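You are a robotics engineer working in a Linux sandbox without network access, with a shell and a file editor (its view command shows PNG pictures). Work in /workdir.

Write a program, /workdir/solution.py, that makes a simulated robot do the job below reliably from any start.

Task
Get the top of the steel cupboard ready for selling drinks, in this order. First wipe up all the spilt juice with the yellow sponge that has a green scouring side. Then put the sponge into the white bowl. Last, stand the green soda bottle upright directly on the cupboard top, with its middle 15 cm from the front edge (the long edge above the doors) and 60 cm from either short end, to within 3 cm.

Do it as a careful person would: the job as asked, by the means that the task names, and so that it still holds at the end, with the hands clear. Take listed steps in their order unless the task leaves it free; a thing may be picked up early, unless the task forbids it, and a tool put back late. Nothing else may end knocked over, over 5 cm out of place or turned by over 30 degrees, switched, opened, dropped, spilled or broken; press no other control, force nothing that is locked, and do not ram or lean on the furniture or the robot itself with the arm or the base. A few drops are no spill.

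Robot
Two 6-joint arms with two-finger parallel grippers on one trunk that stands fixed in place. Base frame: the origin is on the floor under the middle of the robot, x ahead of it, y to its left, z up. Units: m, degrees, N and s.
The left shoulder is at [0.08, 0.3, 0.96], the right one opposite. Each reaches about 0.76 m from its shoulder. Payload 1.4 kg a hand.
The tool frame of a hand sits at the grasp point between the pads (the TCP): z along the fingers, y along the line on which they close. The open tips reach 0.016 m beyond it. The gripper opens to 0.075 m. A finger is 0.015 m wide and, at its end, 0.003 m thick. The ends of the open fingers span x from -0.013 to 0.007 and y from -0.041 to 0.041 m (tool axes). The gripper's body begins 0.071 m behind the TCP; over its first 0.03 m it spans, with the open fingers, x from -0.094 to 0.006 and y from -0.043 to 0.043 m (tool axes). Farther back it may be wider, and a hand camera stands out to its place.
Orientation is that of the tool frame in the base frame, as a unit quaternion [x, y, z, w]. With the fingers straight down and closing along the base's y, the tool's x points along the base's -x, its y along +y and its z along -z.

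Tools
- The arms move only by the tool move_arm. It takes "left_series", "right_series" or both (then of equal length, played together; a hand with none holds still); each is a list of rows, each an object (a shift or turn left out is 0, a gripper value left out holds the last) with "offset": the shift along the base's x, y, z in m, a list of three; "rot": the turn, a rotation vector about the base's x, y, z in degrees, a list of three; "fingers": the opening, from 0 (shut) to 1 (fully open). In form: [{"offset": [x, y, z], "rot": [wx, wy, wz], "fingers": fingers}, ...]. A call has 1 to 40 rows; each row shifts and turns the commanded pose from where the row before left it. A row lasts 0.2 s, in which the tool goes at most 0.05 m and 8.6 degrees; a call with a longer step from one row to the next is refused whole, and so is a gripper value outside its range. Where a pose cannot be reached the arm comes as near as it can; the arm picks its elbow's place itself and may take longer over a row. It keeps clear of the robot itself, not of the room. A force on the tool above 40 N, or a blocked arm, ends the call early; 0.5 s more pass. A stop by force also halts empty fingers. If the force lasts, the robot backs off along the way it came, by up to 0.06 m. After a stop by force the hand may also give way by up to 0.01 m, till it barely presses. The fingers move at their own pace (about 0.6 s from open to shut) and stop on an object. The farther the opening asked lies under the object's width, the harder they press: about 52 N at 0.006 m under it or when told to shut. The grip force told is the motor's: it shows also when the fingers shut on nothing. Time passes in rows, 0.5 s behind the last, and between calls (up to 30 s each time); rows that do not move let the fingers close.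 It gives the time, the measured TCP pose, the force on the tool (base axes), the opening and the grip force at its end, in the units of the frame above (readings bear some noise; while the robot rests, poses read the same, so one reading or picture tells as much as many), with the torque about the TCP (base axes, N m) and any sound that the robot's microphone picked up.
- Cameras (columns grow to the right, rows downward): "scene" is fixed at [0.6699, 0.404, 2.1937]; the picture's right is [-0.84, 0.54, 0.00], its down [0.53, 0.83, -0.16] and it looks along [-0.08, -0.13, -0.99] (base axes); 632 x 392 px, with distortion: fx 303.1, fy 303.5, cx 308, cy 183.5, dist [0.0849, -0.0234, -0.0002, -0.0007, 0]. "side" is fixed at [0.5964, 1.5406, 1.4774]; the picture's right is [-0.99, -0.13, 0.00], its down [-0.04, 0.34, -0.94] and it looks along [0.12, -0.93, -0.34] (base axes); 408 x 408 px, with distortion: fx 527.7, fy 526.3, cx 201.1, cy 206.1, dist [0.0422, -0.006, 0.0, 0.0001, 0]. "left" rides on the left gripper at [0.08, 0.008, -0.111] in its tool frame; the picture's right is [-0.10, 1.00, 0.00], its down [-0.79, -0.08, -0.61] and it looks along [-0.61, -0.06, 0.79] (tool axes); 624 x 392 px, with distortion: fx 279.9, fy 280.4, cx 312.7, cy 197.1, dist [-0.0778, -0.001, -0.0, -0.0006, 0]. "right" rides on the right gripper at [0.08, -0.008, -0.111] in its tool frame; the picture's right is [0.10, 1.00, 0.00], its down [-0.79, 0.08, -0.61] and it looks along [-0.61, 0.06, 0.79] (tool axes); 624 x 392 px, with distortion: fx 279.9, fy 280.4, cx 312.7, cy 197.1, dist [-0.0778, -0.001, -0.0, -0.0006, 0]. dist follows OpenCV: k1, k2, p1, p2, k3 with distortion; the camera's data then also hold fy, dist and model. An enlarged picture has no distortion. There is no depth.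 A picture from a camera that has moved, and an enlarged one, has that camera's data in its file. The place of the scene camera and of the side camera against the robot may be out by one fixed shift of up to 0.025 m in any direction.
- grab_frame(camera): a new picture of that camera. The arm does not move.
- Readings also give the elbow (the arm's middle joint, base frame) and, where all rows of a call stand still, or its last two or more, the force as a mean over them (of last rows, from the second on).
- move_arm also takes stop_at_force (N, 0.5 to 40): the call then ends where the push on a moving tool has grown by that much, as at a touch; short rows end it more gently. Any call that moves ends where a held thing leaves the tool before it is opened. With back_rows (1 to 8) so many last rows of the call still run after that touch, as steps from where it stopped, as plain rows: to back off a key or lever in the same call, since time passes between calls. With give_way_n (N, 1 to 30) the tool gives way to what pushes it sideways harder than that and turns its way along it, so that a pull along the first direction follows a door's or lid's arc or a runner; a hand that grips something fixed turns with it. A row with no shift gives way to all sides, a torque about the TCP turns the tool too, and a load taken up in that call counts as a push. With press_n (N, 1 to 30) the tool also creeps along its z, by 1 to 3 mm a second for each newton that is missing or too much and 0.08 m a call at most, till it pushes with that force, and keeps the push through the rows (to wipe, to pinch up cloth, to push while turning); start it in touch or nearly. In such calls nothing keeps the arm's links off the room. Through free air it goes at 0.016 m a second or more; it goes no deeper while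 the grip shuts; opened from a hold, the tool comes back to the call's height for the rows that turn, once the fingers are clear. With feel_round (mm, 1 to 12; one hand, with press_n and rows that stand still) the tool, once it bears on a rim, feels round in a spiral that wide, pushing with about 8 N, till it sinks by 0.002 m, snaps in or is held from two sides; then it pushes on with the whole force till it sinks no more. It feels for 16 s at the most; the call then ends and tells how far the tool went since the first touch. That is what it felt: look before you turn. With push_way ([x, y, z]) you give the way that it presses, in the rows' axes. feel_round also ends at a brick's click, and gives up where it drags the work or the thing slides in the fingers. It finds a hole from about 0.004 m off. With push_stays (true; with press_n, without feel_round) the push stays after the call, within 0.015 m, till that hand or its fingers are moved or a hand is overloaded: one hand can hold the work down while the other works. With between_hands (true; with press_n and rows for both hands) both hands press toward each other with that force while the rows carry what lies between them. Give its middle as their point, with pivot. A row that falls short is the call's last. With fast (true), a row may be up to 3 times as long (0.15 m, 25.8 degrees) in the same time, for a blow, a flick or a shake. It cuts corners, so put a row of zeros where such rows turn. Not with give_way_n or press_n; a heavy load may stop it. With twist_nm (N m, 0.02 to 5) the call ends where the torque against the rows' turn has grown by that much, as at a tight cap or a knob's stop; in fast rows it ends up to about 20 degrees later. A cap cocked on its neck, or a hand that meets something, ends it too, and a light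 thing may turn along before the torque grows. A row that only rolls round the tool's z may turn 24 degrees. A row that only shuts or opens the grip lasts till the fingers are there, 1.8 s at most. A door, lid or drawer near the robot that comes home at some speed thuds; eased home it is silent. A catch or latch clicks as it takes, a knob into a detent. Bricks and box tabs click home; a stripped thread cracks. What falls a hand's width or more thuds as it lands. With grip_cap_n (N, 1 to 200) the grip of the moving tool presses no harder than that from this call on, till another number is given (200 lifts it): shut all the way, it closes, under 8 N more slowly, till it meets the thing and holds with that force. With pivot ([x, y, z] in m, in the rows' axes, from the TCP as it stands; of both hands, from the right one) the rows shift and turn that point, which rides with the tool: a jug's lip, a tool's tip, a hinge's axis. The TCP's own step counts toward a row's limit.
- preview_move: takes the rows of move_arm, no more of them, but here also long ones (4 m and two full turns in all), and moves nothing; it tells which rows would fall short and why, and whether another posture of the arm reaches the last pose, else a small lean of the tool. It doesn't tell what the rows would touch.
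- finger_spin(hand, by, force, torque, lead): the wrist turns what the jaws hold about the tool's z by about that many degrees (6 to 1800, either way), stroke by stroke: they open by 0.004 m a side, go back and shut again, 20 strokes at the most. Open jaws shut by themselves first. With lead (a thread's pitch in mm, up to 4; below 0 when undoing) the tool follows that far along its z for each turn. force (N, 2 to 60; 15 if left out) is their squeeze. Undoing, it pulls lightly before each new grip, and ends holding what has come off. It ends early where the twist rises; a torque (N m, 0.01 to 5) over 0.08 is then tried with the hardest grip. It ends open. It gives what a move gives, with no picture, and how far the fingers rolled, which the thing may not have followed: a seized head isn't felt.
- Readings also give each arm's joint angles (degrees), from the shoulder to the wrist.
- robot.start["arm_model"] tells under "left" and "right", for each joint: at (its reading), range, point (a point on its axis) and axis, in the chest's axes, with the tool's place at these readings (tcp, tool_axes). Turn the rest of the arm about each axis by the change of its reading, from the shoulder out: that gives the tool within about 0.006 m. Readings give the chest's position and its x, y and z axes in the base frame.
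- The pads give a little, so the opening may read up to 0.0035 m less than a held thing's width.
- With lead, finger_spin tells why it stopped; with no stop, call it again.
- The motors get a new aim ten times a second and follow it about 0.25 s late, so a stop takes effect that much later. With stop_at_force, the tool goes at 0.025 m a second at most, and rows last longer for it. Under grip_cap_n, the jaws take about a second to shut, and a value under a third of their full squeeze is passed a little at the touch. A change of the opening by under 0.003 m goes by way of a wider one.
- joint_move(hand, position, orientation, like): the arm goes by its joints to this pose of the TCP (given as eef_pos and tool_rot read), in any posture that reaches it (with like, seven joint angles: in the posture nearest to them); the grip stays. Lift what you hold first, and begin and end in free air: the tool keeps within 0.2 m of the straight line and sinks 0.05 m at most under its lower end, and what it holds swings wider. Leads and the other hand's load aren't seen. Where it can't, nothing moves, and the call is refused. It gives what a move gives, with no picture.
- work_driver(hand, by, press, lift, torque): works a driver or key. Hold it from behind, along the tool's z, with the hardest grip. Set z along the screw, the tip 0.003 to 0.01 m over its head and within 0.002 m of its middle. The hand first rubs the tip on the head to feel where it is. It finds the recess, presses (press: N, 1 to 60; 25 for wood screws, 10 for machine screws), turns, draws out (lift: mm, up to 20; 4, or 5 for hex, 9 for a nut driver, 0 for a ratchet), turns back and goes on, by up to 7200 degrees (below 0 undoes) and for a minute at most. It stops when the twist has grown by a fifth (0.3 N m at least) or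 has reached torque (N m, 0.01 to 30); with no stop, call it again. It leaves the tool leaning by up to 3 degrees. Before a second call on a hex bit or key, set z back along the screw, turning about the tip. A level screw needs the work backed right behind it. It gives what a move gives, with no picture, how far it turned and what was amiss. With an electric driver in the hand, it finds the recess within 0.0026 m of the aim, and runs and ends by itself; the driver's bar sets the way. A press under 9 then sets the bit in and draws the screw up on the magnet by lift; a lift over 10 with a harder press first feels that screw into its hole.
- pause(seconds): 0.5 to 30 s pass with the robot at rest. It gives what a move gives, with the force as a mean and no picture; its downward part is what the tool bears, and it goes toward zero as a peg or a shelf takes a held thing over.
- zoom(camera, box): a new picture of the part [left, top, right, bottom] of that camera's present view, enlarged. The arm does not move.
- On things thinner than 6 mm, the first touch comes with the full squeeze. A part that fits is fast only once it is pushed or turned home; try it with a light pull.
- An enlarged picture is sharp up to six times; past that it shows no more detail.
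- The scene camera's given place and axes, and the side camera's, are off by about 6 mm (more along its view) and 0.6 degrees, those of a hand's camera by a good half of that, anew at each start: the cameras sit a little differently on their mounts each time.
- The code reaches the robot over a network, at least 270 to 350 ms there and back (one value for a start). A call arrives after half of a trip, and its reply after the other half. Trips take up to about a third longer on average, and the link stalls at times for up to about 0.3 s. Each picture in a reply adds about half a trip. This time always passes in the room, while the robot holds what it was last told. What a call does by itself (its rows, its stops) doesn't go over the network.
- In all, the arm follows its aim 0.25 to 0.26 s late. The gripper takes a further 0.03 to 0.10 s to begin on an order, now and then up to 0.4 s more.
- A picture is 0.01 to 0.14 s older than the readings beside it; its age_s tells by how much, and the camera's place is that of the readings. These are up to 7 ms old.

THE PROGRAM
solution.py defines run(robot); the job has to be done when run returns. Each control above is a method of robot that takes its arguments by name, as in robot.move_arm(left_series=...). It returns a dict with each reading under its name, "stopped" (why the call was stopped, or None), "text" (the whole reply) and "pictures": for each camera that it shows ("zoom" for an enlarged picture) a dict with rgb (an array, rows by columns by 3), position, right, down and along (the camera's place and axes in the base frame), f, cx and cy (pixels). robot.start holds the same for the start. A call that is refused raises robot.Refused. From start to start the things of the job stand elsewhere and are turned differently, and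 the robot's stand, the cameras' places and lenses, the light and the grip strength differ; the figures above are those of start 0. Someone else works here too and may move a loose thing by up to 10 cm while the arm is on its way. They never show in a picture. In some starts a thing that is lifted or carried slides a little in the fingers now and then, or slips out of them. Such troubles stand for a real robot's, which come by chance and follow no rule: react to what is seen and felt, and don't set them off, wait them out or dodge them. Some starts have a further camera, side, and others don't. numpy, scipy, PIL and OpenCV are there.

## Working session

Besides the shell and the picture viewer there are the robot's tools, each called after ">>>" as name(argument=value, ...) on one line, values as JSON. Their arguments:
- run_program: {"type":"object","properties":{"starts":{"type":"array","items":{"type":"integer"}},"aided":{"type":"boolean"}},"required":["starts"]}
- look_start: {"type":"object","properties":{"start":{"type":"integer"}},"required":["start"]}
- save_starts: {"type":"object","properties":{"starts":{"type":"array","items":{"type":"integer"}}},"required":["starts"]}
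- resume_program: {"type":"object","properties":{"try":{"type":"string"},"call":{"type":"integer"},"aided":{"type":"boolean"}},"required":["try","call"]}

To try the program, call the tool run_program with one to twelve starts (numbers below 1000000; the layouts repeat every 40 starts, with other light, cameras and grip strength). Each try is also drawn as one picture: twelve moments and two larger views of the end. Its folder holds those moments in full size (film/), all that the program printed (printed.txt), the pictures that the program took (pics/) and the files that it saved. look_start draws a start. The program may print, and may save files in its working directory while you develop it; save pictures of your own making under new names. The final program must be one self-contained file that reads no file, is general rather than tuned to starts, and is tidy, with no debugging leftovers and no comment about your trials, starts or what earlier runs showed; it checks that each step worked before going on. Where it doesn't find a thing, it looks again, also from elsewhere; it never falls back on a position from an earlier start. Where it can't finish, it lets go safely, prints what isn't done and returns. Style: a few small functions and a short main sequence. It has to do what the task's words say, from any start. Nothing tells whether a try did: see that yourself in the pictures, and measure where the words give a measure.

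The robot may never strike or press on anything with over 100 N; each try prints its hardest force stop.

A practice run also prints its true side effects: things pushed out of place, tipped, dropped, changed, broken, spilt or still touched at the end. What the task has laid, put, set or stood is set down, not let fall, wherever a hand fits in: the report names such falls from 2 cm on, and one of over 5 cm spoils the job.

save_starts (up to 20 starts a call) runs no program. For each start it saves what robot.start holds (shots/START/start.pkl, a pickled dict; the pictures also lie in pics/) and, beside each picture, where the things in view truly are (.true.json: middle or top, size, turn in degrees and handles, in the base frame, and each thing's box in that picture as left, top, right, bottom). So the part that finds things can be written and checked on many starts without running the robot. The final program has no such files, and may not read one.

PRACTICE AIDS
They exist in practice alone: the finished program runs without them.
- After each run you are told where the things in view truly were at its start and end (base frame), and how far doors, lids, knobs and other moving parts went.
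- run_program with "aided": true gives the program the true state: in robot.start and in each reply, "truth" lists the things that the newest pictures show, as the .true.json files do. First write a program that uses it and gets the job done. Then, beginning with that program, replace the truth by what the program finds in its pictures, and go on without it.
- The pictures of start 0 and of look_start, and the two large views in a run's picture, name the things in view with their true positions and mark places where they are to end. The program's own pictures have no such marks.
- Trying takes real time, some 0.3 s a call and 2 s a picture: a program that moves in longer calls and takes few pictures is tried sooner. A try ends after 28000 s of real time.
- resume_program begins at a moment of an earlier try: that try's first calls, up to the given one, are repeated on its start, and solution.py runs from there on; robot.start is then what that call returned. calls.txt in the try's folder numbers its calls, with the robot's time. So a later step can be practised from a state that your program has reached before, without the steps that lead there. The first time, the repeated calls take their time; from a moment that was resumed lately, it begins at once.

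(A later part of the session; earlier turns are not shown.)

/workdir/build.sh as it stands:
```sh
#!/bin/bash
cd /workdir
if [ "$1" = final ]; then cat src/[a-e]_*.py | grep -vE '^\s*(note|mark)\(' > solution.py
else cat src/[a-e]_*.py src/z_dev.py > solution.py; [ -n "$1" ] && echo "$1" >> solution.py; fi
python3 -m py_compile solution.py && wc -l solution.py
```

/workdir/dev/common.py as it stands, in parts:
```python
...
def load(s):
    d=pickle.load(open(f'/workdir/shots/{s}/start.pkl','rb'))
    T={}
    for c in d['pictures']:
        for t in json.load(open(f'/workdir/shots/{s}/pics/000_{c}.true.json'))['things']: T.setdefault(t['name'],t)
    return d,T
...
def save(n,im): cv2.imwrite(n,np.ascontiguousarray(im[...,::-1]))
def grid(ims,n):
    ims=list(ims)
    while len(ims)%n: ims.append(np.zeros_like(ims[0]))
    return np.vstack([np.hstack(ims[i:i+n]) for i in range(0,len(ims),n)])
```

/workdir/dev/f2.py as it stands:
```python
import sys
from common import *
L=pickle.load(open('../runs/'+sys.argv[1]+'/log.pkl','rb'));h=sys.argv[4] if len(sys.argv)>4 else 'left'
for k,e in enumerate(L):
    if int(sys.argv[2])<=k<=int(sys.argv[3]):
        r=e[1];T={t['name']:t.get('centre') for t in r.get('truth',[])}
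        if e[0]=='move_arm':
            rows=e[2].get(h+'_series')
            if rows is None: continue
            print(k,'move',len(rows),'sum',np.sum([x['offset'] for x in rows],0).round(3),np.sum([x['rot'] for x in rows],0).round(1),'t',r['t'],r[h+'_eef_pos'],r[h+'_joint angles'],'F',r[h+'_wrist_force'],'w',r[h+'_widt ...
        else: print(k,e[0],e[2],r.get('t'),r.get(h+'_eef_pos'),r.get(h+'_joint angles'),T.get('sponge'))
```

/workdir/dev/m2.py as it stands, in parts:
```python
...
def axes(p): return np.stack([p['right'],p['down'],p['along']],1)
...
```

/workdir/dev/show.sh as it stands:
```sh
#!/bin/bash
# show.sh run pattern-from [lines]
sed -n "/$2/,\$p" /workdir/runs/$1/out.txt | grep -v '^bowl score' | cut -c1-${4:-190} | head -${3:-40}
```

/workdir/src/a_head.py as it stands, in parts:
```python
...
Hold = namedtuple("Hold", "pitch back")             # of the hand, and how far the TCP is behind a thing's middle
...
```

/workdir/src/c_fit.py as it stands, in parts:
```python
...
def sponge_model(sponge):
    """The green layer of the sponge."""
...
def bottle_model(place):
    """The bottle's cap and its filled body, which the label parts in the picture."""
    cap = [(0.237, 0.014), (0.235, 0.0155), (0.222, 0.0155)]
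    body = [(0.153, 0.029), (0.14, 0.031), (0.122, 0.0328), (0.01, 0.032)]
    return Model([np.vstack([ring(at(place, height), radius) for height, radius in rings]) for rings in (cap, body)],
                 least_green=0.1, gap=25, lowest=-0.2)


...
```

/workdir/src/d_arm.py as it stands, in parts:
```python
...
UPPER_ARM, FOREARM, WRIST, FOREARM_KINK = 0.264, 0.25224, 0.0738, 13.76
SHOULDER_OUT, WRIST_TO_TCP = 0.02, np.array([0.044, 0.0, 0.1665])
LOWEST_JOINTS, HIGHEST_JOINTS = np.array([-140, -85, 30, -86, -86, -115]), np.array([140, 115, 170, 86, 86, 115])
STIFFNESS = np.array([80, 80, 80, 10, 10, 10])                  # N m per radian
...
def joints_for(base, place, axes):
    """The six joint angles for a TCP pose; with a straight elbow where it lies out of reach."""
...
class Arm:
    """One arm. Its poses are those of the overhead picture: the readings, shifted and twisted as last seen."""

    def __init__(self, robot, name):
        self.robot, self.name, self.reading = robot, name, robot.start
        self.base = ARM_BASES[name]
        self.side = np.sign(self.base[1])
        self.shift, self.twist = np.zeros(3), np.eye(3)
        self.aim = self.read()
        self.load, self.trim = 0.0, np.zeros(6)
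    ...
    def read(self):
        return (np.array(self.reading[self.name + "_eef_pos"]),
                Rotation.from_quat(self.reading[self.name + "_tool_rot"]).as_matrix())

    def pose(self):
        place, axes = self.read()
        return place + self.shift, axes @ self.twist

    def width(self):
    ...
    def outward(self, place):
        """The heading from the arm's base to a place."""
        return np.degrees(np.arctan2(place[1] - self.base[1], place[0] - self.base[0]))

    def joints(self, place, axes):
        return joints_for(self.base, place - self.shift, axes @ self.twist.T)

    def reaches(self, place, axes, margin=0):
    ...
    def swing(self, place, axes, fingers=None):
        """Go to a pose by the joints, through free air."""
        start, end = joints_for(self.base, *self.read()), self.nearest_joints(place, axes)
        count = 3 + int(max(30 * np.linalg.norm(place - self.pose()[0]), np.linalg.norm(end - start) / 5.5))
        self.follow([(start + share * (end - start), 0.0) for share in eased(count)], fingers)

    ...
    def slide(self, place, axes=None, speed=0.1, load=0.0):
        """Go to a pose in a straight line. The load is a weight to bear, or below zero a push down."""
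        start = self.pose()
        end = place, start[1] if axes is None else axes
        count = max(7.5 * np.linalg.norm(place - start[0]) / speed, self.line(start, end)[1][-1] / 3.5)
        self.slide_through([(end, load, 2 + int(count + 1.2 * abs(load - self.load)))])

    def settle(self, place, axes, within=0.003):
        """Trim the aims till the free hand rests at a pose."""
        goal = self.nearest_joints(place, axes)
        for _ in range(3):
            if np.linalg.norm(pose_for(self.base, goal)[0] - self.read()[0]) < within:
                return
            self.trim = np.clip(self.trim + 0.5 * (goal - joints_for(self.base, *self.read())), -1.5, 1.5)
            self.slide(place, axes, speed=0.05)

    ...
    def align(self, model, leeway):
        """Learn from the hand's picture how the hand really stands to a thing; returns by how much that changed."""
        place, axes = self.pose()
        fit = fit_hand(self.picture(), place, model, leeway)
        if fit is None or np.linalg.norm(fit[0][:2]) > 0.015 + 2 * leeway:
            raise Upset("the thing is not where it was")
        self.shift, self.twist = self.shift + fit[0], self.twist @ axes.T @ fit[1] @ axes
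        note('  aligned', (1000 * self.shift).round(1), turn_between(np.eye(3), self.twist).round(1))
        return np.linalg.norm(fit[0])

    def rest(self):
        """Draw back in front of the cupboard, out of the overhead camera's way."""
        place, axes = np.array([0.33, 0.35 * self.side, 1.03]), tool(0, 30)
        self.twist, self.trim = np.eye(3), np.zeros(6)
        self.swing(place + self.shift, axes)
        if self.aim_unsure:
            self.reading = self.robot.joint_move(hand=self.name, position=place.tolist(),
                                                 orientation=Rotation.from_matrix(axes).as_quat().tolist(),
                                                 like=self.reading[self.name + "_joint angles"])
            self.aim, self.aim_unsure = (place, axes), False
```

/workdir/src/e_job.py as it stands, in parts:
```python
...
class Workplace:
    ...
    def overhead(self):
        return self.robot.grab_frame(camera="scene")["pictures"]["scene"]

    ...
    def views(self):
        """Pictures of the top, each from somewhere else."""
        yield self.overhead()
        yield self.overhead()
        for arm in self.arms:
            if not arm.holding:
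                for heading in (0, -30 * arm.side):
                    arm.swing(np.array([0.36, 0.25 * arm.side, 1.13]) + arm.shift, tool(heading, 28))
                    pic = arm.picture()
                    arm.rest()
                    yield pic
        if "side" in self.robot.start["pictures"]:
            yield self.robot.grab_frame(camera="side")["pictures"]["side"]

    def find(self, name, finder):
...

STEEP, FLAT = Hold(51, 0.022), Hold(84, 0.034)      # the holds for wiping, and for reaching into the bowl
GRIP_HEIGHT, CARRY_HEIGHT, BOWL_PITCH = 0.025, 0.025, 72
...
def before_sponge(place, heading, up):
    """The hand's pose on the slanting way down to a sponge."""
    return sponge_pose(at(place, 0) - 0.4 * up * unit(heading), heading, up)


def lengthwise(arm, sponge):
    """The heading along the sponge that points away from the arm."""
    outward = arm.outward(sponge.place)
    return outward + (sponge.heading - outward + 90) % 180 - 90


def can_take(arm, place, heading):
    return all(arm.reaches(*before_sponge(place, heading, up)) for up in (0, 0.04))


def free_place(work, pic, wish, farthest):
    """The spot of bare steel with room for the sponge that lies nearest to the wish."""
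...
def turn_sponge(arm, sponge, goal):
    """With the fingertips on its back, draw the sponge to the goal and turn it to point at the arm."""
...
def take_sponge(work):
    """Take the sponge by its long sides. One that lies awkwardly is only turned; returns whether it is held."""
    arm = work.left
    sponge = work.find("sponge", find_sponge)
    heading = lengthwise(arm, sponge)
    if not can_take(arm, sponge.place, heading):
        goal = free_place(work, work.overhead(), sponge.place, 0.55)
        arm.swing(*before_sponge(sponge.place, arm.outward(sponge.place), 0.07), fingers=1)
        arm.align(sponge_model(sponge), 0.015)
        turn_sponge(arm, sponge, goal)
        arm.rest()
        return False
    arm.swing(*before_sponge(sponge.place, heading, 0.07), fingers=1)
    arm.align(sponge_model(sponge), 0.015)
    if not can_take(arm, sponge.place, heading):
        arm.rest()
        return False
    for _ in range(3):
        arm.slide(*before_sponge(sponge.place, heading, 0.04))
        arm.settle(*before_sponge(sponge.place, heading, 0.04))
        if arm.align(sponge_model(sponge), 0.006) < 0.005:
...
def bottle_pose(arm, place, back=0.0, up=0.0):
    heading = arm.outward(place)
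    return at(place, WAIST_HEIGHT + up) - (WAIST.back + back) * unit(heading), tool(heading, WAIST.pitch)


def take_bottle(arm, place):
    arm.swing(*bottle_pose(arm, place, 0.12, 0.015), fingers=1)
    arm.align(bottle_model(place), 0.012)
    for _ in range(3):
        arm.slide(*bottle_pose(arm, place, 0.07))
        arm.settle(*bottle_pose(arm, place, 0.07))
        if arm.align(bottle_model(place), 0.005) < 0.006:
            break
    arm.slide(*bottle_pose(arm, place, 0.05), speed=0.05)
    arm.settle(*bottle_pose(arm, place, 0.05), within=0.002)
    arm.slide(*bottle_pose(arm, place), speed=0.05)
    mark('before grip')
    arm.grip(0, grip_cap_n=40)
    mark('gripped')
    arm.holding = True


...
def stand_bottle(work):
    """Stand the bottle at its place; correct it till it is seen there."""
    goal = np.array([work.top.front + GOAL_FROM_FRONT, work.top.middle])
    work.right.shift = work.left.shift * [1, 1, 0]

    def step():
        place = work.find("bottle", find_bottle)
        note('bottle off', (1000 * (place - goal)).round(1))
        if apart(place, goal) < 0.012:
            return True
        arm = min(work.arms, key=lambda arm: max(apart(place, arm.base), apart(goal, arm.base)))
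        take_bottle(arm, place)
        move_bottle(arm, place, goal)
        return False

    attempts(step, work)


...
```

>>> run_program(starts=[1,3,5,15,19,23], aided=true)

```text
start 1: the program ran to its end; ended at 254 s after 118 calls; force stops 0; side effects: none; picture: runs/022_start1/film.png
truly, at the start (base frame, m): sponge middle [0.55, 0.343, 0.916]; cereal bowl middle [0.828, 0.263, 0.934], turned 2.0 degrees; soda bottle middle [0.62, -0.1, 1.02], turned 0.0 degrees; steel cupboard top top [0.792, 0.15, 0.9], turned -90.0 degrees; plastic plate middle [0.62, -0.1, 0.906], turned 0.0 degrees; lid middle [0.62, -0.1, 1.132], turned 0.0 degrees; urn tap lever middle [0.753, -0.23, 1.073], turned to 0.0 degrees (shut 0.0, open 60.0); dish cloth middle [0.701, 0.569, 0.901]; urn heat dial middle [0.8, -0.17, 0.951], turned to 180.0 degrees (shut 180.0, open 0.0); right steel cupboard sliding door middle [0.564, -0.116, 0.528], slid to 0.0 (shut 0.0, open 0.44)
truly, at the end (base frame, m): sponge middle [0.812, 0.265, 0.944]; cereal bowl middle [0.825, 0.262, 0.934], turned -4.0 degrees; soda bottle middle [0.62, -0.1, 1.02], turned 0.0 degrees; steel cupboard top top [0.792, 0.15, 0.9], turned -90.0 degrees; lid middle [0.62, -0.1, 1.132], turned 0.0 degrees; plastic plate middle [0.62, -0.1, 0.906], turned 0.0 degrees; urn tap lever middle [0.753, -0.23, 1.073], turned to 0.0 degrees (shut 0.0, open 60.0)
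truly, parts that move: urn tap lever turns from 0 (shut) to 60 (open) degrees: 0 at the start, 0 to 0 on the way, 0 at the end; urn heat dial turns from 180 (shut) to 0 (open) degrees: 180 at the start, 180 to 180 on the way, 180 at the end; right steel cupboard sliding door slides from 0 (shut) to 440 (open) mm: 0 at the start, 0 to 0 on the way, 0 at the end; lunch box clip turns from 0 (shut) to 95 (open) degrees: 0 at the start, 0 to 0 on the way, 0 at the end; lunch box lid turns from 0 (shut) to 105 (open) degrees: -0 at the start, -0 to -0 on the way, -0 at the end; left steel cupboard sliding door slides from 0 (shut) to 440 (open) mm: 0 at the start, 0 to 0 on the way, 0 at the end
Trying again: the thing is not where it was
Trying again: the thing is not where it was
Trying again: the thing is not where it was
Trying again: the thing is not where it was
Trying again: the thing is not where it was
Trying again: the thing is not where it was
Not done: standing the bottle at its place (it did not work in several attempts).

start 3: the program ran to its end; ended at 222 s after 106 calls; force stops 0; side effects: none; picture: runs/022_start3/film.png
truly, at the start (base frame, m): sponge middle [0.519, 0.215, 0.916]; cereal bowl middle [0.779, 0.161, 0.934], turned -95.0 degrees; soda bottle middle [0.57, -0.2, 1.02], turned 0.0 degrees; steel cupboard top top [0.742, 0.05, 0.9], turned -90.0 degrees; plastic plate middle [0.57, -0.2, 0.906], turned 0.0 degrees; dish cloth middle [0.651, 0.469, 0.901]; lid middle [0.57, -0.2, 1.132], turned 0.0 degrees; urn tap lever middle [0.703, -0.33, 1.073], turned to 0.0 degrees (shut 0.0, open 60.0); urn heat dial middle [0.75, -0.27, 0.951], turned to 180.0 degrees (shut 180.0, open 0.0); left steel cupboard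 sliding door middle [0.492, 0.316, 0.528], slid to 0.0 (shut 0.0, open 0.44); right steel cupboard sliding door middle [0.514, -0.216, 0.528], slid to 0.0 (shut 0.0, open 0.44)
truly, at the end (base frame, m): sponge middle [0.773, 0.161, 0.941]; cereal bowl middle [0.775, 0.162, 0.934], turned -87.0 degrees; soda bottle middle [0.57, -0.2, 1.02], turned 0.0 degrees; steel cupboard top top [0.742, 0.05, 0.9], turned -90.0 degrees; lid middle [0.57, -0.2, 1.132], turned 0.0 degrees; plastic plate middle [0.57, -0.2, 0.906], turned 0.0 degrees; dish cloth middle [0.651, 0.469, 0.901]; urn tap lever middle [0.703, -0.33, 1.073], turned to 0.0 degrees (shut 0.0, open 60.0); urn heat dial middle [0.75, -0.27, 0.951], turned to 180.0 degrees (shut 180.0, open 0.0)
truly, parts that move: urn tap lever turns from 0 (shut) to 60 (open) degrees: 0 at the start, 0 to 0 on the way, 0 at the end; urn heat dial turns from 180 (shut) to 0 (open) degrees: 180 at the start, 180 to 180 on the way, 180 at the end; left steel cupboard sliding door slides from 0 (shut) to 440 (open) mm: 0 at the start, 0 to 0 on the way, 0 at the end; right steel cupboard sliding door slides from 0 (shut) to 440 (open) mm: 0 at the start, 0 to 0 on the way, 0 at the end; lunch box clip turns from 0 (shut) to 95 (open) degrees: 0 at the start, 0 to 0 on the way, 0 at the end; lunch box lid turns from 0 (shut) to 105 (open) degrees: -0 at the start, -0 to -0 on the way, -0 at the end
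Trying again: the thing is not where it was
Trying again: the thing is not where it was
Trying again: the thing is not where it was
Trying again: the thing is not where it was
Trying again: the thing is not where it was
Trying again: the thing is not where it was
Not done: standing the bottle at its place (it did not work in several attempts).

start 5: the program ran to its end; ended at 193 s after 85 calls; force stops 0; side effects: sponge was dropped, not set down; sponge was let fall 7 cm into its place; picture: runs/022_start5/film.png
truly, at the start (base frame, m): sponge middle [0.522, 0.316, 0.916]; cereal bowl middle [0.752, 0.089, 0.934], turned 1.0 degrees; soda bottle middle [0.57, -0.15, 1.02], turned 0.0 degrees; steel cupboard top top [0.742, 0.1, 0.9], turned -90.0 degrees; plastic plate middle [0.57, -0.15, 0.906], turned 0.0 degrees; lid middle [0.57, -0.15, 1.132], turned 0.0 degrees; urn tap lever middle [0.703, -0.28, 1.073], turned to 0.0 degrees (shut 0.0, open 60.0); dish cloth middle [0.651, 0.519, 0.901]; urn heat dial middle [0.75, -0.22, 0.951], turned to 180.0 degrees (shut 180.0, open 0.0); right steel cupboard sliding door middle [0.514, -0.166, 0.528], slid to 0.0 (shut 0.0, open 0.44)
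truly, at the end (base frame, m): sponge middle [0.506, 0.299, 0.916]; cereal bowl middle [0.752, 0.089, 0.934], turned 1.0 degrees; soda bottle middle [0.57, -0.15, 1.02], turned 0.0 degrees; steel cupboard top top [0.742, 0.1, 0.9], turned -90.0 degrees; lid middle [0.57, -0.15, 1.132], turned 0.0 degrees; plastic plate middle [0.57, -0.15, 0.906], turned 0.0 degrees; urn tap lever middle [0.703, -0.28, 1.073], turned to 0.0 degrees (shut 0.0, open 60.0); dish cloth middle [0.651, 0.519, 0.901]
truly, parts that move: urn tap lever turns from 0 (shut) to 60 (open) degrees: 0 at the start, 0 to 0 on the way, 0 at the end; urn heat dial turns from 180 (shut) to 0 (open) degrees: 180 at the start, 180 to 180 on the way, 180 at the end; right steel cupboard sliding door slides from 0 (shut) to 440 (open) mm: 0 at the start, 0 to 0 on the way, 0 at the end; lunch box clip turns from 0 (shut) to 95 (open) degrees: 0 at the start, 0 to 0 on the way, 0 at the end; left steel cupboard sliding door slides from 0 (shut) to 440 (open) mm: 0 at the start, 0 to 0 on the way, 0 at the end; lunch box lid turns from 0 (shut) to 105 (open) degrees: -0 at the start, -0 to -0 on the way, -0 at the end
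Trying again: the left arm stopped: stopped in row 9 (left hand): the held thing left the tool; the commanded pose is now the measured one
Not done: putting the sponge into the bowl; standing the bottle at its place (it did not work in several attempts).

start 15: the program ran to its end; ended at 231 s after 106 calls; force stops 0; side effects: none; picture: runs/022_start15/film.png
truly, at the start (base frame, m): sponge middle [0.722, 0.347, 0.916]; cereal bowl middle [0.786, 0.181, 0.934], turned 86.0 degrees; soda bottle middle [0.57, -0.1, 1.02], turned 0.0 degrees; steel cupboard top top [0.742, 0.15, 0.9], turned -90.0 degrees; plastic plate middle [0.57, -0.1, 0.906], turned 0.0 degrees; lid middle [0.57, -0.1, 1.132], turned 0.0 degrees; urn tap lever middle [0.703, -0.23, 1.073], turned to 0.0 degrees (shut 0.0, open 60.0); dish cloth middle [0.651, 0.569, 0.901]; urn heat dial middle [0.75, -0.17, 0.951], turned to 180.0 degrees (shut 180.0, open 0.0); left steel cupboard sliding door middle [0.492, 0.416, 0.528], slid to 0.0 (shut 0.0, open 0.44); right steel cupboard sliding door middle [0.514, -0.116, 0.528], slid to 0.0 (shut 0.0, open 0.44)
truly, at the end (base frame, m): sponge middle [0.781, 0.182, 0.941]; cereal bowl middle [0.785, 0.18, 0.934], turned 90.0 degrees; soda bottle middle [0.57, -0.1, 1.02], turned 0.0 degrees; steel cupboard top top [0.742, 0.15, 0.9], turned -90.0 degrees; lid middle [0.57, -0.1, 1.132], turned 0.0 degrees; plastic plate middle [0.57, -0.1, 0.906], turned 0.0 degrees; urn tap lever middle [0.703, -0.23, 1.073], turned to 0.0 degrees (shut 0.0, open 60.0); dish cloth middle [0.651, 0.569, 0.901]
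truly, parts that move: urn tap lever turns from 0 (shut) to 60 (open) degrees: 0 at the start, 0 to 0 on the way, 0 at the end; urn heat dial turns from 180 (shut) to 0 (open) degrees: 180 at the start, 180 to 180 on the way, 180 at the end; left steel cupboard sliding door slides from 0 (shut) to 440 (open) mm: 0 at the start, 0 to 0 on the way, 0 at the end; right steel cupboard sliding door slides from 0 (shut) to 440 (open) mm: 0 at the start, 0 to 0 on the way, 0 at the end; lunch box clip turns from 0 (shut) to 95 (open) degrees: 0 at the start, 0 to 0 on the way, 0 at the end; lunch box lid turns from 0 (shut) to 105 (open) degrees: -0 at the start, -0 to -0 on the way, -0 at the end; spray bottle trigger turns from 0 (shut) to 20 (open) degrees: -0 at the start, -0 to -0 on the way, -0 at the end
Trying again: the thing is not where it was
Trying again: the thing is not where it was
Trying again: the thing is not where it was
Trying again: the thing is not where it was
Trying again: the thing is not where it was
Trying again: the thing is not where it was
Not done: standing the bottle at its place (it did not work in several attempts).

start 19: the program ran to its end; ended at 244 s after 117 calls; force stops 0; side effects: none; picture: runs/022_start19/film.png
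truly, at the start (base frame, m): sponge middle [0.713, 0.298, 0.916]; cereal bowl middle [0.759, 0.094, 0.934], turned -86.0 degrees; soda bottle middle [0.57, -0.15, 1.02], turned 0.0 degrees; steel cupboard top top [0.742, 0.1, 0.9], turned -90.0 degrees; plastic plate middle [0.57, -0.15, 0.906], turned 0.0 degrees; dish cloth middle [0.651, 0.519, 0.901]; lid middle [0.57, -0.15, 1.132], turned 0.0 degrees; urn tap lever middle [0.703, -0.28, 1.073], turned to 0.0 degrees (shut 0.0, open 60.0); urn heat dial middle [0.75, -0.22, 0.951], turned to 180.0 degrees (shut 180.0, open 0.0); left steel cupboard sliding door middle [0.492, 0.366, 0.528], slid to 0.0 (shut 0.0, open 0.44); right steel cupboard sliding door middle [0.514, -0.166, 0.528], slid to 0.0 (shut 0.0, open 0.44)
truly, at the end (base frame, m): sponge middle [0.756, 0.096, 0.941]; cereal bowl middle [0.758, 0.095, 0.934], turned -87.0 degrees; soda bottle middle [0.57, -0.15, 1.02], turned 0.0 degrees; steel cupboard top top [0.742, 0.1, 0.9], turned -90.0 degrees; lid middle [0.57, -0.15, 1.132], turned 0.0 degrees; plastic plate middle [0.57, -0.15, 0.906], turned 0.0 degrees; urn tap lever middle [0.703, -0.28, 1.073], turned to 0.0 degrees (shut 0.0, open 60.0); dish cloth middle [0.651, 0.519, 0.901]; urn heat dial middle [0.75, -0.22, 0.951], turned to 180.0 degrees (shut 180.0, open 0.0)
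truly, parts that move: urn tap lever turns from 0 (shut) to 60 (open) degrees: 0 at the start, 0 to 0 on the way, 0 at the end; urn heat dial turns from 180 (shut) to 0 (open) degrees: 180 at the start, 180 to 180 on the way, 180 at the end; left steel cupboard sliding door slides from 0 (shut) to 440 (open) mm: 0 at the start, 0 to 0 on the way, 0 at the end; right steel cupboard sliding door slides from 0 (shut) to 440 (open) mm: 0 at the start, 0 to 0 on the way, 0 at the end; lunch box clip turns from 0 (shut) to 95 (open) degrees: 0 at the start, 0 to 0 on the way, 0 at the end; lunch box lid turns from 0 (shut) to 105 (open) degrees: -0 at the start, -0 to -0 on the way, -0 at the end; spray bottle trigger turns from 0 (shut) to 20 (open) degrees: -0 at the start, -0 to -0 on the way, -0 at the end
Trying again: the thing is not where it was
Trying again: the thing is not where it was
Trying again: the thing is not where it was
Trying again: the thing is not where it was
Trying again: the thing is not where it was
Trying again: the thing is not where it was
Not done: standing the bottle at its place (it did not work in several attempts).

start 23: the program ran to its end; ended at 428 s after 209 calls; force stops 0; side effects: none; picture: runs/022_start23/film.png
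truly, at the start (base frame, m): sponge middle [0.551, 0.113, 0.916]; cereal bowl middle [0.758, -0.045, 0.934], turned 79.0 degrees; soda bottle middle [0.57, -0.25, 1.02], turned 0.0 degrees; steel cupboard top top [0.742, 0.0, 0.9], turned -90.0 degrees; plastic plate middle [0.57, -0.25, 0.906], turned 0.0 degrees; dish cloth middle [0.651, 0.419, 0.901]; lid middle [0.57, -0.25, 1.132], turned 0.0 degrees; urn heat dial middle [0.75, -0.32, 0.951], turned to 180.0 degrees (shut 180.0, open 0.0); urn tap lever middle [0.703, -0.38, 1.073], turned to 0.0 degrees (shut 0.0, open 60.0); left steel cupboard sliding door middle [0.492, 0.266, 0.528], slid to 0.0 (shut 0.0, open 0.44); right steel cupboard sliding door middle [0.514, -0.266, 0.528], slid to 0.0 (shut 0.0, open 0.44)
truly, at the end (base frame, m): sponge middle [0.738, -0.031, 0.951]; cereal bowl middle [0.758, -0.045, 0.934], turned 79.0 degrees; soda bottle middle [0.57, -0.25, 1.02], turned 0.0 degrees; steel cupboard top top [0.742, 0.0, 0.9], turned -90.0 degrees; lid middle [0.57, -0.25, 1.132], turned 0.0 degrees; plastic plate middle [0.57, -0.25, 0.906], turned 0.0 degrees; dish cloth middle [0.651, 0.419, 0.901]; urn tap lever middle [0.703, -0.38, 1.073], turned to 0.0 degrees (shut 0.0, open 60.0); urn heat dial middle [0.75, -0.32, 0.951], turned to 180.0 degrees (shut 180.0, open 0.0)
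truly, parts that move: urn heat dial turns from 180 (shut) to 0 (open) degrees: 180 at the start, 180 to 180 on the way, 180 at the end; urn tap lever turns from 0 (shut) to 60 (open) degrees: 0 at the start, 0 to 0 on the way, 0 at the end; left steel cupboard sliding door slides from 0 (shut) to 440 (open) mm: 0 at the start, 0 to 0 on the way, 0 at the end; right steel cupboard sliding door slides from 0 (shut) to 440 (open) mm: 0 at the start, 0 to 0 on the way, 0 at the end; lunch box clip turns from 0 (shut) to 95 (open) degrees: 0 at the start, 0 to 0 on the way, 0 at the end; lunch box lid turns from 0 (shut) to 105 (open) degrees: -0 at the start, -0 to -0 on the way, -0 at the end
Trying again: the left arm stopped: stopped in row 5 (left hand): the held thing left the tool; the commanded pose is now the measured one
Trying again: the fingers are empty
Trying again: the left arm stopped: stopped in row 8 (left hand): the held thing left the tool; the commanded pose is now the measured one
Trying again: the fingers are empty
Trying again: the thing is not where it was
Trying again: the thing is not where it was
Trying again: the thing is not where it was
Trying again: the thing is not where it was
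Trying again: the thing is not where it was
Trying again: the thing is not where it was
Not done: standing the bottle at its place (it did not work in several attempts).
```

```bash
cd /workdir; dev/show.sh 022_start3 'in bowl 0' 10; echo; dev/show.sh 022_start5 'MARK flat' 22 200; echo; grep -E '^(MARK|!!|Try|track|left over|found sp|turn|in bowl)' runs/022_start23/out.txt | sed 's/| soda.*//' | sed -E "s/'t': ([0-9.]+).*\} /\1 /" | cut -c1-170 | head -60; cd dev; python3 - <<'E'
from common import *
ims=[]
for s in (1,3,15,19):
    L=pickle.load(open(f'../runs/022_start{s}/log.pkl','rb'))
    e=[e for e in L if e[0]=='pic' and e[4] in('left','right')][-1]
    ims.append(list(e[1]['pictures'].values())[0]['rgb'][::-1,::-1])
save('v.png',grid(ims,2))
E
```

```text
in bowl 0.006032 0.0
found bottle [ 0.5644 -0.207 ]
bottle off [ -22. -250.]
  move right rows 20 load 0.0 at [ 0.4531 -0.2271  0.9955] err [-1.1  0.2 -4.5] dq [0.1 0.3 0.2 0.3 0.1 0.2] w 0.0751
fit [ 9.4 -4.9 -1.6 -0.6  1.1 -0.8] n 28 med 0.56
  aligned [-12.2  -9.2  -1.6] [ 0.9  1.2 -0.1]
  move right rows 6 load 0.0 at [ 0.5036 -0.2167  0.9843] err [ 0.2  1.6 -0.7] dq [ 0.1  0.1 -0.4  0.6 -0.1 -0. ] w 0.0751
Trying again: the thing is not where it was
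  move right rows 2 load 0.0 at [ 0.504  -0.216   0.9845] err [0.4 0.7 0.2] dq [ 0.1  0.1  0.  -0.3  0.1  0.2] w 0.0751
  move right rows 10 load 0.0 at [ 0.4241 -0.2311  1.0239] err [-0.9  0.4 -0.4] dq [ 0.  -0.2  0.4 -0.3 -0.1 -0. ] w 0.0751

MARK flat t 69.9 call 34 sponge [0.514, 0.289, 0.916] yaw 178 | soda b [0.57, -0.15, 1.02] foot 0.904 | cereal [0.752, 0.089, 0.934]
  move left rows 5 load 0.0 at [0.4728 0.2851 0.9605] err [-0.2 -0.7  2.7] dq [ 0.  -0.7 -0.2  0.9  0.3 -0.1] w 0.0279
MARK lifted t 76.8 call 37 sponge [0.517, 0.29, 0.947] yaw 179 | soda b [0.57, -0.15, 1.02] foot 0.904 | cereal [0.752, 0.089, 0.934]
!! {'stopped': 'stopped in row 9 (left hand): the held thing left the tool; the commanded pose is now the measured one', 't': 79.4, "left joints allow a turn about the tool's z of": [110.0, -120.0], '
Trying again: the left arm stopped: stopped in row 9 (left hand): the held thing left the tool; the commanded pose is now the measured one
  move left rows 2 load 0.0 at [0.4735 0.2864 1.0261] err [ 0.1  0.3 -0.7] dq [ 0.1  0.  -0.2  0.5  0.   0. ] w 0.0
  move left rows 11 load 0.0 at [0.3916 0.2879 1.0673] err [-1.8 -0.9  0.5] dq [ 0.  -0.6  0.3  0.2  0.3  0. ] w 0.0747
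  move left rows 18 load 0.0 at [0.3112 0.3431 1.0399] err [-0.2 -0.7 -3.7] dq [ 0.   0.7  0.1  0.2  0.2 -0.1] w 0.0747
found bowl [0.7485 0.08  ]
in bowl 0.0 0.0
found sponge Sponge(place=array([0.4949, 0.292 ]), heading=102.80426692962646)
  move left rows 27 load 0.0 at [0.5126 0.3518 0.9932] err [-2.1  0.3 -1. ] dq [-0.  -0.1  0.1  0.4 -0.5 -0.2] w 0.0747
fit [ 2.7 15.9 -5.8 -1.9 -1.5  3. ] n 24 med 0.21
  aligned [-16.    9.7   7.9] [-3.2 -1.8 -1.3]
  move left rows 27 load 0.0 at [0.314  0.3598 1.0385] err [-0.   0.1  0.6] dq [-0.  -0.2  0.1 -0.2 -0.   0.2] w 0.0747
found bowl [0.7485 0.08  ]
in bowl 0.0 0.0
found sponge Sponge(place=array([0.4951, 0.2918]), heading=102.52880859375)
  move left rows 26 load 0.0 at [0.5045 0.3483 0.9943] err [-1.3  1.  -0.2] dq [ 0.   0.  -0.2  0.4 -0.5 -0.1] w 0.0747
fit [ 0.2 -2.5 -0.1 -2.  -1.7  2.9] n 24 med 0.29
  aligned [-15.8   7.2   7.8] [-3.2 -2.  -1.1]
  move left rows 26 load 0.0 at [0.3135 0.3571 1.0383] err [-0.7 -0.1  0.5] dq [-0.  -0.4  0.3 -0.1 -0.   0.1] w 0.0747

MARK start t 0.0 call 0 sponge [0.551, 0.113, 0.916] yaw 29 
found sponge Sponge(place=array([0.5542, 0.1342]), heading=29.744882583618164)
MARK before grip t 23.1 call 12 sponge [0.551, 0.113, 0.916] yaw 29 
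MARK lifted t 28.3 call 14 sponge [0.552, 0.113, 0.949] yaw 29 
track 0 7 width 55
MARK pressing t 39.4 call 20 sponge [0.631, 0.055, 0.917] yaw 150 
MARK stroke t 43.6 call 21 sponge [0.561, -0.068, 0.917] yaw 150 
MARK stroke t 46.5 call 22 sponge [0.585, -0.091, 0.917] yaw 150 
MARK stroke t 50.1 call 23 sponge [0.64, 0.003, 0.917] yaw 149 
MARK stroke t 52.5 call 24 sponge [0.618, 0.025, 0.917] yaw 150 
left over 0
MARK laid t 65.2 call 32 sponge [0.515, 0.197, 0.916] yaw 169 
MARK flat t 72.1 call 34 sponge [0.515, 0.197, 0.916] yaw 169 
!! {'stopped': 'stopped in row 5 (left hand): the held thing left the tool; the commanded pose is now the measured one', 79.4 sponge [0.532, 0.194, 0.916] yaw 151 
Trying again: the left arm stopped: stopped in row 5 (left hand): the held thing left the tool; the commanded pose is now the measured one
in bowl 0.0 0.0
found sponge Sponge(place=array([0.5344, 0.2156]), heading=151.55707550048828)
MARK before grip t 101.4 call 50 sponge [0.532, 0.194, 0.916] yaw 151 
MARK lifted t 106.7 call 52 sponge [0.531, 0.192, 0.948] yaw 151 
MARK laid t 112.4 call 56 sponge [0.513, 0.19, 0.916] yaw 169 
MARK flat t 119.3 call 58 sponge [0.513, 0.19, 0.916] yaw 169 
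Trying again: the fingers are empty
in bowl 0.0 0.0
found sponge Sponge(place=array([0.5192, 0.2083]), heading=173.88448333740234)
MARK before grip t 148.6 call 73 sponge [0.517, 0.187, 0.916] yaw 173 
MARK lifted t 154.2 call 75 sponge [0.517, 0.184, 0.947] yaw 173 
MARK laid t 159.2 call 79 sponge [0.518, 0.192, 0.916] yaw 169 
MARK flat t 166.3 call 81 sponge [0.518, 0.192, 0.916] yaw 169 
MARK lifted t 172.8 call 84 sponge [0.522, 0.192, 0.948] yaw 167 
!! {'stopped': 'stopped in row 8 (left hand): the held thing left the tool; the commanded pose is now the measured one', 175.4 sponge [0.504, 0.17, 0.916] yaw 19 
Trying again: the left arm stopped: stopped in row 8 (left hand): the held thing left the tool; the commanded pose is now the measured one
in bowl 0.0 0.0
found sponge Sponge(place=array([0.5068, 0.1913]), heading=18.43494987487793)
MARK before grip t 198.0 call 98 sponge [0.504, 0.17, 0.916] yaw 19 
MARK lifted t 203.9 call 100 sponge [0.503, 0.171, 0.949] yaw 18 
MARK laid t 213.6 call 106 sponge [0.519, 0.2, 0.916] yaw 169 
MARK flat t 223.5 call 110 sponge [0.519, 0.2, 0.916] yaw 169 
Trying again: the fingers are empty
in bowl 0.0 0.0
found sponge Sponge(place=array([0.5309, 0.231 ]), heading=168.23170471191406)
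MARK before grip t 252.6 call 125 sponge [0.528, 0.21, 0.916] yaw 168 
MARK lifted t 257.9 call 127 sponge [0.528, 0.205, 0.949] yaw 168 
MARK laid t 262.9 call 131 sponge [0.517, 0.193, 0.916] yaw 170 
MARK flat t 270.0 call 133 sponge [0.517, 0.193, 0.916] yaw 170 
MARK lifted t 276.8 call 136 sponge [0.521, 0.187, 0.949] yaw 171 
track 3 -5 width 55
track 0 -3 width 56
MARK in bowl t 296.5 call 142 sponge [0.734, -0.03, 0.973] yaw 156 
MARK released t 301.3 call 146 sponge [0.738, -0.031, 0.951] yaw 158 
in bowl 0.0050999999999999995 0.0
Trying again: the thing is not where it was
Trying again: the thing is not where it was
Trying again: the thing is not where it was
Trying again: the thing is not where it was
Trying again: the thing is not where it was
Trying again: the thing is not where it was
MARK end t 427.5 call 209 sponge [0.738, -0.031, 0.951] yaw 158 
```

View /workdir/dev/v.png

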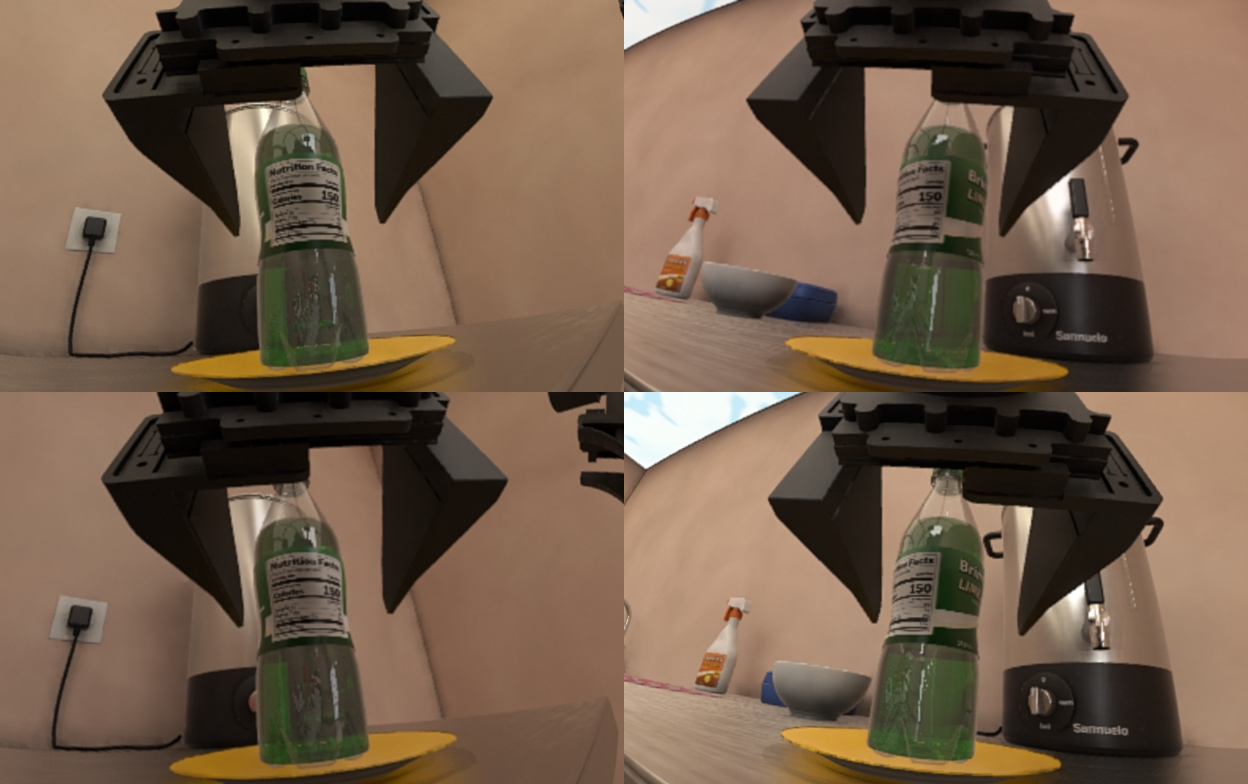

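```bash
cd /workdir; grep -B12 -A1 'MARK in bowl' runs/022_start23/out.txt | cut -c1-150; grep aligned runs/022_start23/out.txt | head -12; for s in 1 3 15 19; do grep -B1 -A1 'MARK in bowl' runs/022_start$s/out.txt | sed 's/| soda.*| cereal//' | cut -c1-150;  grep -B1 'MARK lifted' runs/022_start$s/out.txt | grep move | sed 's/.* w /w /' | tr '\n' ' '; grep -B60 'MARK pressing' runs/022_start$s/out.txt | grep aligned | tail -1; done; cd dev; python3 f2.py 022_start23 140 142;  python3 - <<'E'
from common import *
ims=[]
for s in (1,23,15,19):
    L=pickle.load(open(f'../runs/022_start{s}/log.pkl','rb'))
    es=[e for e in L if e[0]=='pic' and e[4]=='side'][-2:]
    ims+=[cv2.resize(list(e[1]['pictures'].values())[0]['rgb'],(320,320)) for e in es]
save('v.png',grid(ims,4))
E
```

```text
  move left rows 5 load 0.0 at [0.4907 0.2193 0.96  ] err [ 1.  -1.2  1.6] dq [-0.2 -0.  -0.3  0.2 -0.2 -0. ] w 0.0307
MARK lifted t 276.8 call 136 sponge [0.521, 0.187, 0.949] yaw 171 | soda b [0.57, -0.25, 1.02] foot 0.904 | cereal [0.758, -0.045, 0.934]
  move left rows 8 load 0.0 at [0.4907 0.2204 1.0299] err [-0.   1.1  1.9] dq [ 0.2 -0.3 -0.3  0.7  0.1 -0.1] w 0.0307
  move left rows 30 load 0.0 at [0.6414 0.033  1.0259] err [ 0.3  0.  -0.1] dq [ 0.1  0.1 -0.  -0.   0.2  0.1] w 0.0307
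track 3 -5 width 55
bowl score 0.69
bowl [ 0.7629 -0.021 ]
  move left rows 15 load 0.0 at [0.686  0.0135 1.0199] err [ 1.2  0.6 -6.1] dq [ 0.2  2.  -3.1  2.1  0.4 -0. ] w 0.0307
track 0 -3 width 56
bowl score 0.62
bowl [ 0.7629 -0.021 ]
  move left rows 20 load 0.0 at [0.7099 0.0034 0.9947] err [ 7.9 -1.6 28.7] dq [ 0.1 -0.4 -2.  -2.1 -0.1  0. ] w 0.0311
MARK in bowl t 296.5 call 142 sponge [0.734, -0.03, 0.973] yaw 156 | soda b [0.57, -0.25, 1.02] foot 0.904 | cereal [0.758, -0.045, 0.934]
MARK released t 301.3 call 146 sponge [0.738, -0.031, 0.951] yaw 158 | soda b [0.57, -0.25, 1.02] foot 0.904 | cereal [0.758, -0.045, 0.934]
  aligned [-11.8  13.8  10.9] [-0.2 -4.2  1.9]
  aligned [-11.1  12.1  10.2] [ 0.5 -4.2  2.3]
  aligned [-5.4 28.  11.7] [-3.4 -3.9  4.2]
  aligned [-3.1 27.2 10.2] [-3.3 -4.1  4.7]
  aligned [-9.8 22.8 13.3] [-1.9 -4.6  2.9]
  aligned [-8.3 21.3 12.3] [-1.5 -4.8  3.6]
  aligned [-12.5  17.7  12.2] [-0.1 -4.4  2.6]
  aligned [-11.4  15.8  11.6] [-0.5 -4.9  2.6]
  aligned [-7.9 26.3 13. ] [-1.9 -4.4  3.8]
  aligned [-6.2 25.6 11.6] [-1.9 -4.5  4. ]
  aligned [-14.4  24.9  20.4] [ 0.  -0.6 -2.8]
  aligned [-6.7 25.7 20.6] [ 0.7 -2.6 -3.1]
  move left rows 20 load 0.0 at [0.7822 0.2561 0.982 ] err [ 2.2  1.5 16. ] dq [ 0.1 -1.4  1.4 -2.6  0.  -0.1] w 0.0432
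MARK in bowl t 120.5 call 56 sponge [0.81, 0.261, 0.963] yaw 176  [0.828, 0.263, 0.934]
MARK released t 130.3 call 60 sponge [0.812, 0.265, 0.944] yaw 173  [0.825, 0.262, 0.934]
w 0.0422 w 0.0432   aligned [  2.4 -11.7 -13. ] [-1.4  2.3 -0.2]
  move left rows 16 load 0.0 at [0.7367 0.161  0.9654] err [-0.4  1.1 -0.6] dq [ 0.1 -0.  -0.   0.3  0.1  0.2] w 0.0357
MARK in bowl t 94.6 call 44 sponge [0.777, 0.157, 0.945] yaw 169  [0.779, 0.161, 0.934]
MARK released t 100.8 call 48 sponge [0.773, 0.161, 0.941] yaw 172  [0.775, 0.162, 0.934]
w 0.047 w 0.0357   aligned [-19.1  -5.7   4. ] [-1.  -1.2 -1.7]
  move left rows 17 load 0.0 at [0.7487 0.1942 0.9645] err [ 2.3  0.  -1.5] dq [ 0.1  0.4  0.2 -1.4  0.4 -0.1] w 0.034
MARK in bowl t 98.2 call 44 sponge [0.789, 0.179, 0.943] yaw 171  [0.786, 0.181, 0.934]
MARK released t 104.5 call 48 sponge [0.781, 0.182, 0.941] yaw 172  [0.785, 0.18, 0.934]
w 0.0461 w 0.0339   aligned [ -6.1  16.  -11.9] [ 0.4  2.3 -1. ]
  move left rows 17 load 0.0 at [0.7292 0.0962 0.9676] err [0.5 1.2 1.6] dq [ 0.1 -0.3  0.6 -0.9  0.1 -0.1] w 0.0303
MARK in bowl t 119.8 call 55 sponge [0.758, 0.096, 0.945] yaw 161  [0.759, 0.094, 0.934]
MARK released t 125.3 call 59 sponge [0.756, 0.096, 0.941] yaw 160  [0.758, 0.095, 0.934]
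w 0.0445 w 0.0303   aligned [-5.5 -7.9  3.9] [-1.9 -1.5 -2.1]
140 move 15 sum [ 0.045 -0.009 -0.001] [-0.  -0.   0.5] t 290.8 [0.6913, -0.0064, 1.0083] [25.2, 62.3, 0.0, 27.5, 23.6, 88.3, 4.2] F [-8.2, 5.0, -1.5] w 0.0307 [0.71, -0.024, 1.002] [0.758, -0.045, 0.934]
141 pic {'camera': 'scene'} None None None [0.71, -0.024, 1.002]
142 move 20 sum [ 0.021 -0.004 -0.057] [-0.2 -1.1  0.6] t 296.5 [0.7165, -0.0134, 0.9831] [24.9, 66.9, 0.0, 28.9, 12.2, 88.4, 4.1] F [5.3, -3.0, 2.8] w 0.0311 [0.734, -0.03, 0.973] [0.758, -0.045, 0.934]
```

View /workdir/dev/v.png

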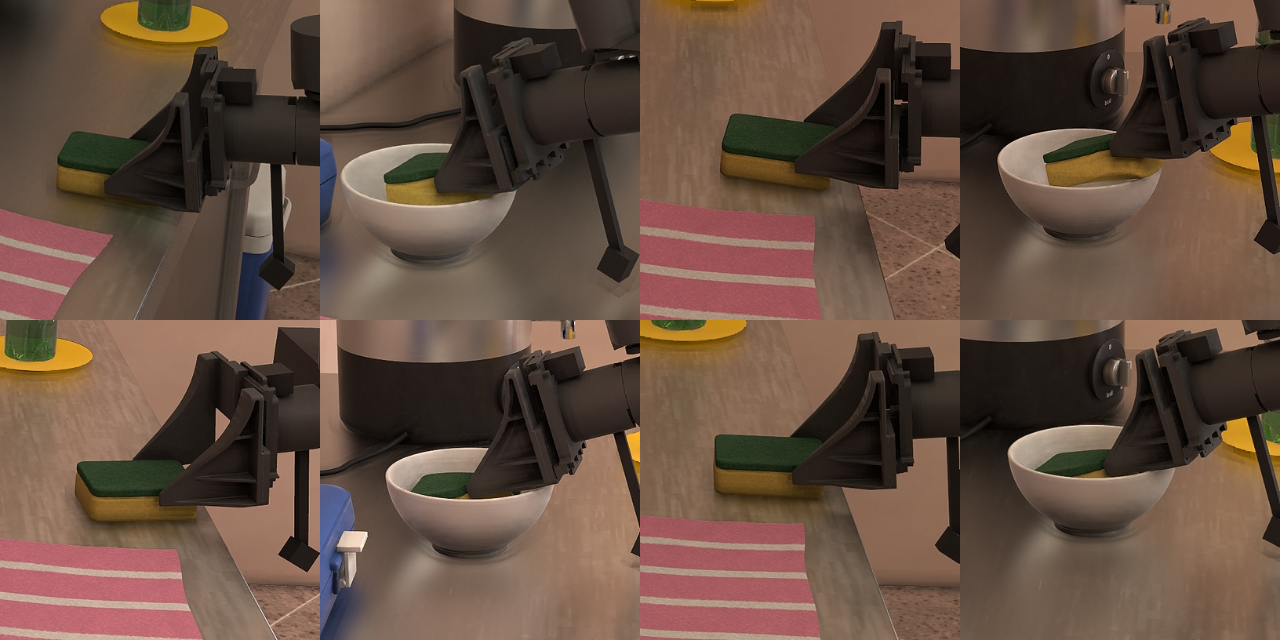

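```bash
cd /workdir && python3 - <<'E'
def sub(f,a,b):
    s=open(f).read(); assert s.count(a)==1,(f,a,s.count(a)); open(f,'w').write(s.replace(a,b))
f='src/d_arm.py'
sub(f,'np.array([-140, -85, 30, -86, -86, -115])','np.array([-140, -85, 28, -86, -86, -115])')
sub(f,'''LOWEST_JOINTS, HIGHEST''','''HAND_LEVER = WRIST_TO_TCP + [0, 0, WRIST]
LOWEST_JOINTS, HIGHEST''')
sub(f,'''    """One arm. Its poses are those of the overhead picture: the readings, shifted and twisted as last seen."""''',
'''    """One arm. Its poses are those of the overhead picture: the readings, shifted and twisted at the wrist."""''')
sub(f,'''        return place + self.shift, axes @ self.twist
''','''        return place + self.shift + (axes @ self.twist - axes) @ HAND_LEVER, axes @ self.twist
''')
sub(f,'''        return joints_for(self.base, place - self.shift, axes @ self.twist.T)
''','''        read_axes = axes @ self.twist.T
        return joints_for(self.base, place - self.shift + (read_axes - axes) @ HAND_LEVER, read_axes)
''')
sub(f,'''        self.shift, self.twist = self.shift + fit[0], self.twist @ axes.T @ fit[1] @ axes
''','''        self.twist = self.twist @ axes.T @ fit[1] @ axes
        self.shift = self.shift + place + fit[0] - self.pose()[0]
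''')
sub(f,'''        self.twist, self.trim = np.eye(3), np.zeros(6)
        self.swing(place + self.shift, axes)
''','''        self.shift, self.twist, self.trim = np.zeros(3), np.eye(3), np.zeros(6)
        self.swing(place, axes)
''')
f='src/e_job.py'
sub(f,'''np.array([0.36, 0.25 * arm.side, 1.13]) + arm.shift''','''np.array([0.36, 0.25 * arm.side, 1.13])''')
sub(f,'''    work.right.shift = work.left.shift * [1, 1, 0]
''','')
sub(f,'Hold(84, 0.034)','Hold(84, 0.026)')
s=open(f).read()
a=s.index('    sponge = work.find("sponge", find_sponge)'); b=s.index('    for _ in range(3):\n        arm.slide(*before_sponge')
s=s[:a]+'''    sponge = work.find("sponge", find_sponge)
    goal, heading = free_place(work, work.overhead(), sponge.place, 0.55), lengthwise(arm, sponge)
    handy = can_take(arm, sponge.place, heading)
    arm.swing(*before_sponge(sponge.place, heading if handy else arm.outward(sponge.place), 0.07), fingers=1)
    arm.align(sponge_model(sponge), 0.015)
    if not (handy and can_take(arm, sponge.place, heading)):
        turn_sponge(arm, sponge, goal)
        arm.rest()
        return False
'''+s[b:]
a=s.index('def take_bottle'); b=s.index('    arm.slide(*bottle_pose(arm, place, 0.05), speed')
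s=s[:a]+'''def take_bottle(arm, place):
    arm.swing(*bottle_pose(arm, place, 0.13, 0.04), fingers=1)
    arm.align(bottle_model(place), 0.015)
    for _ in range(3):
        arm.slide(*bottle_pose(arm, place, 0.09, 0.035))
        if arm.align(bottle_model(place), 0.005) < 0.006:
            break
'''+s[b:]
s=s.replace("arm.settle(*bottle_pose(arm, place, 0.05), within=0.002)","arm.settle(*bottle_pose(arm, place, 0.05))")
open(f,'w').write(s)
E
./build.sh "SNAP=('in bowl','flat','borne','unloaded')"
```

```text
1025 solution.pyTraceback (most recent call last):
  File "<stdin>", line 5, in <module>
  File "<stdin>", line 2, in sub
AssertionError: ('src/d_arm.py', 'LOWEST_JOINTS, HIGHEST', 2)
```

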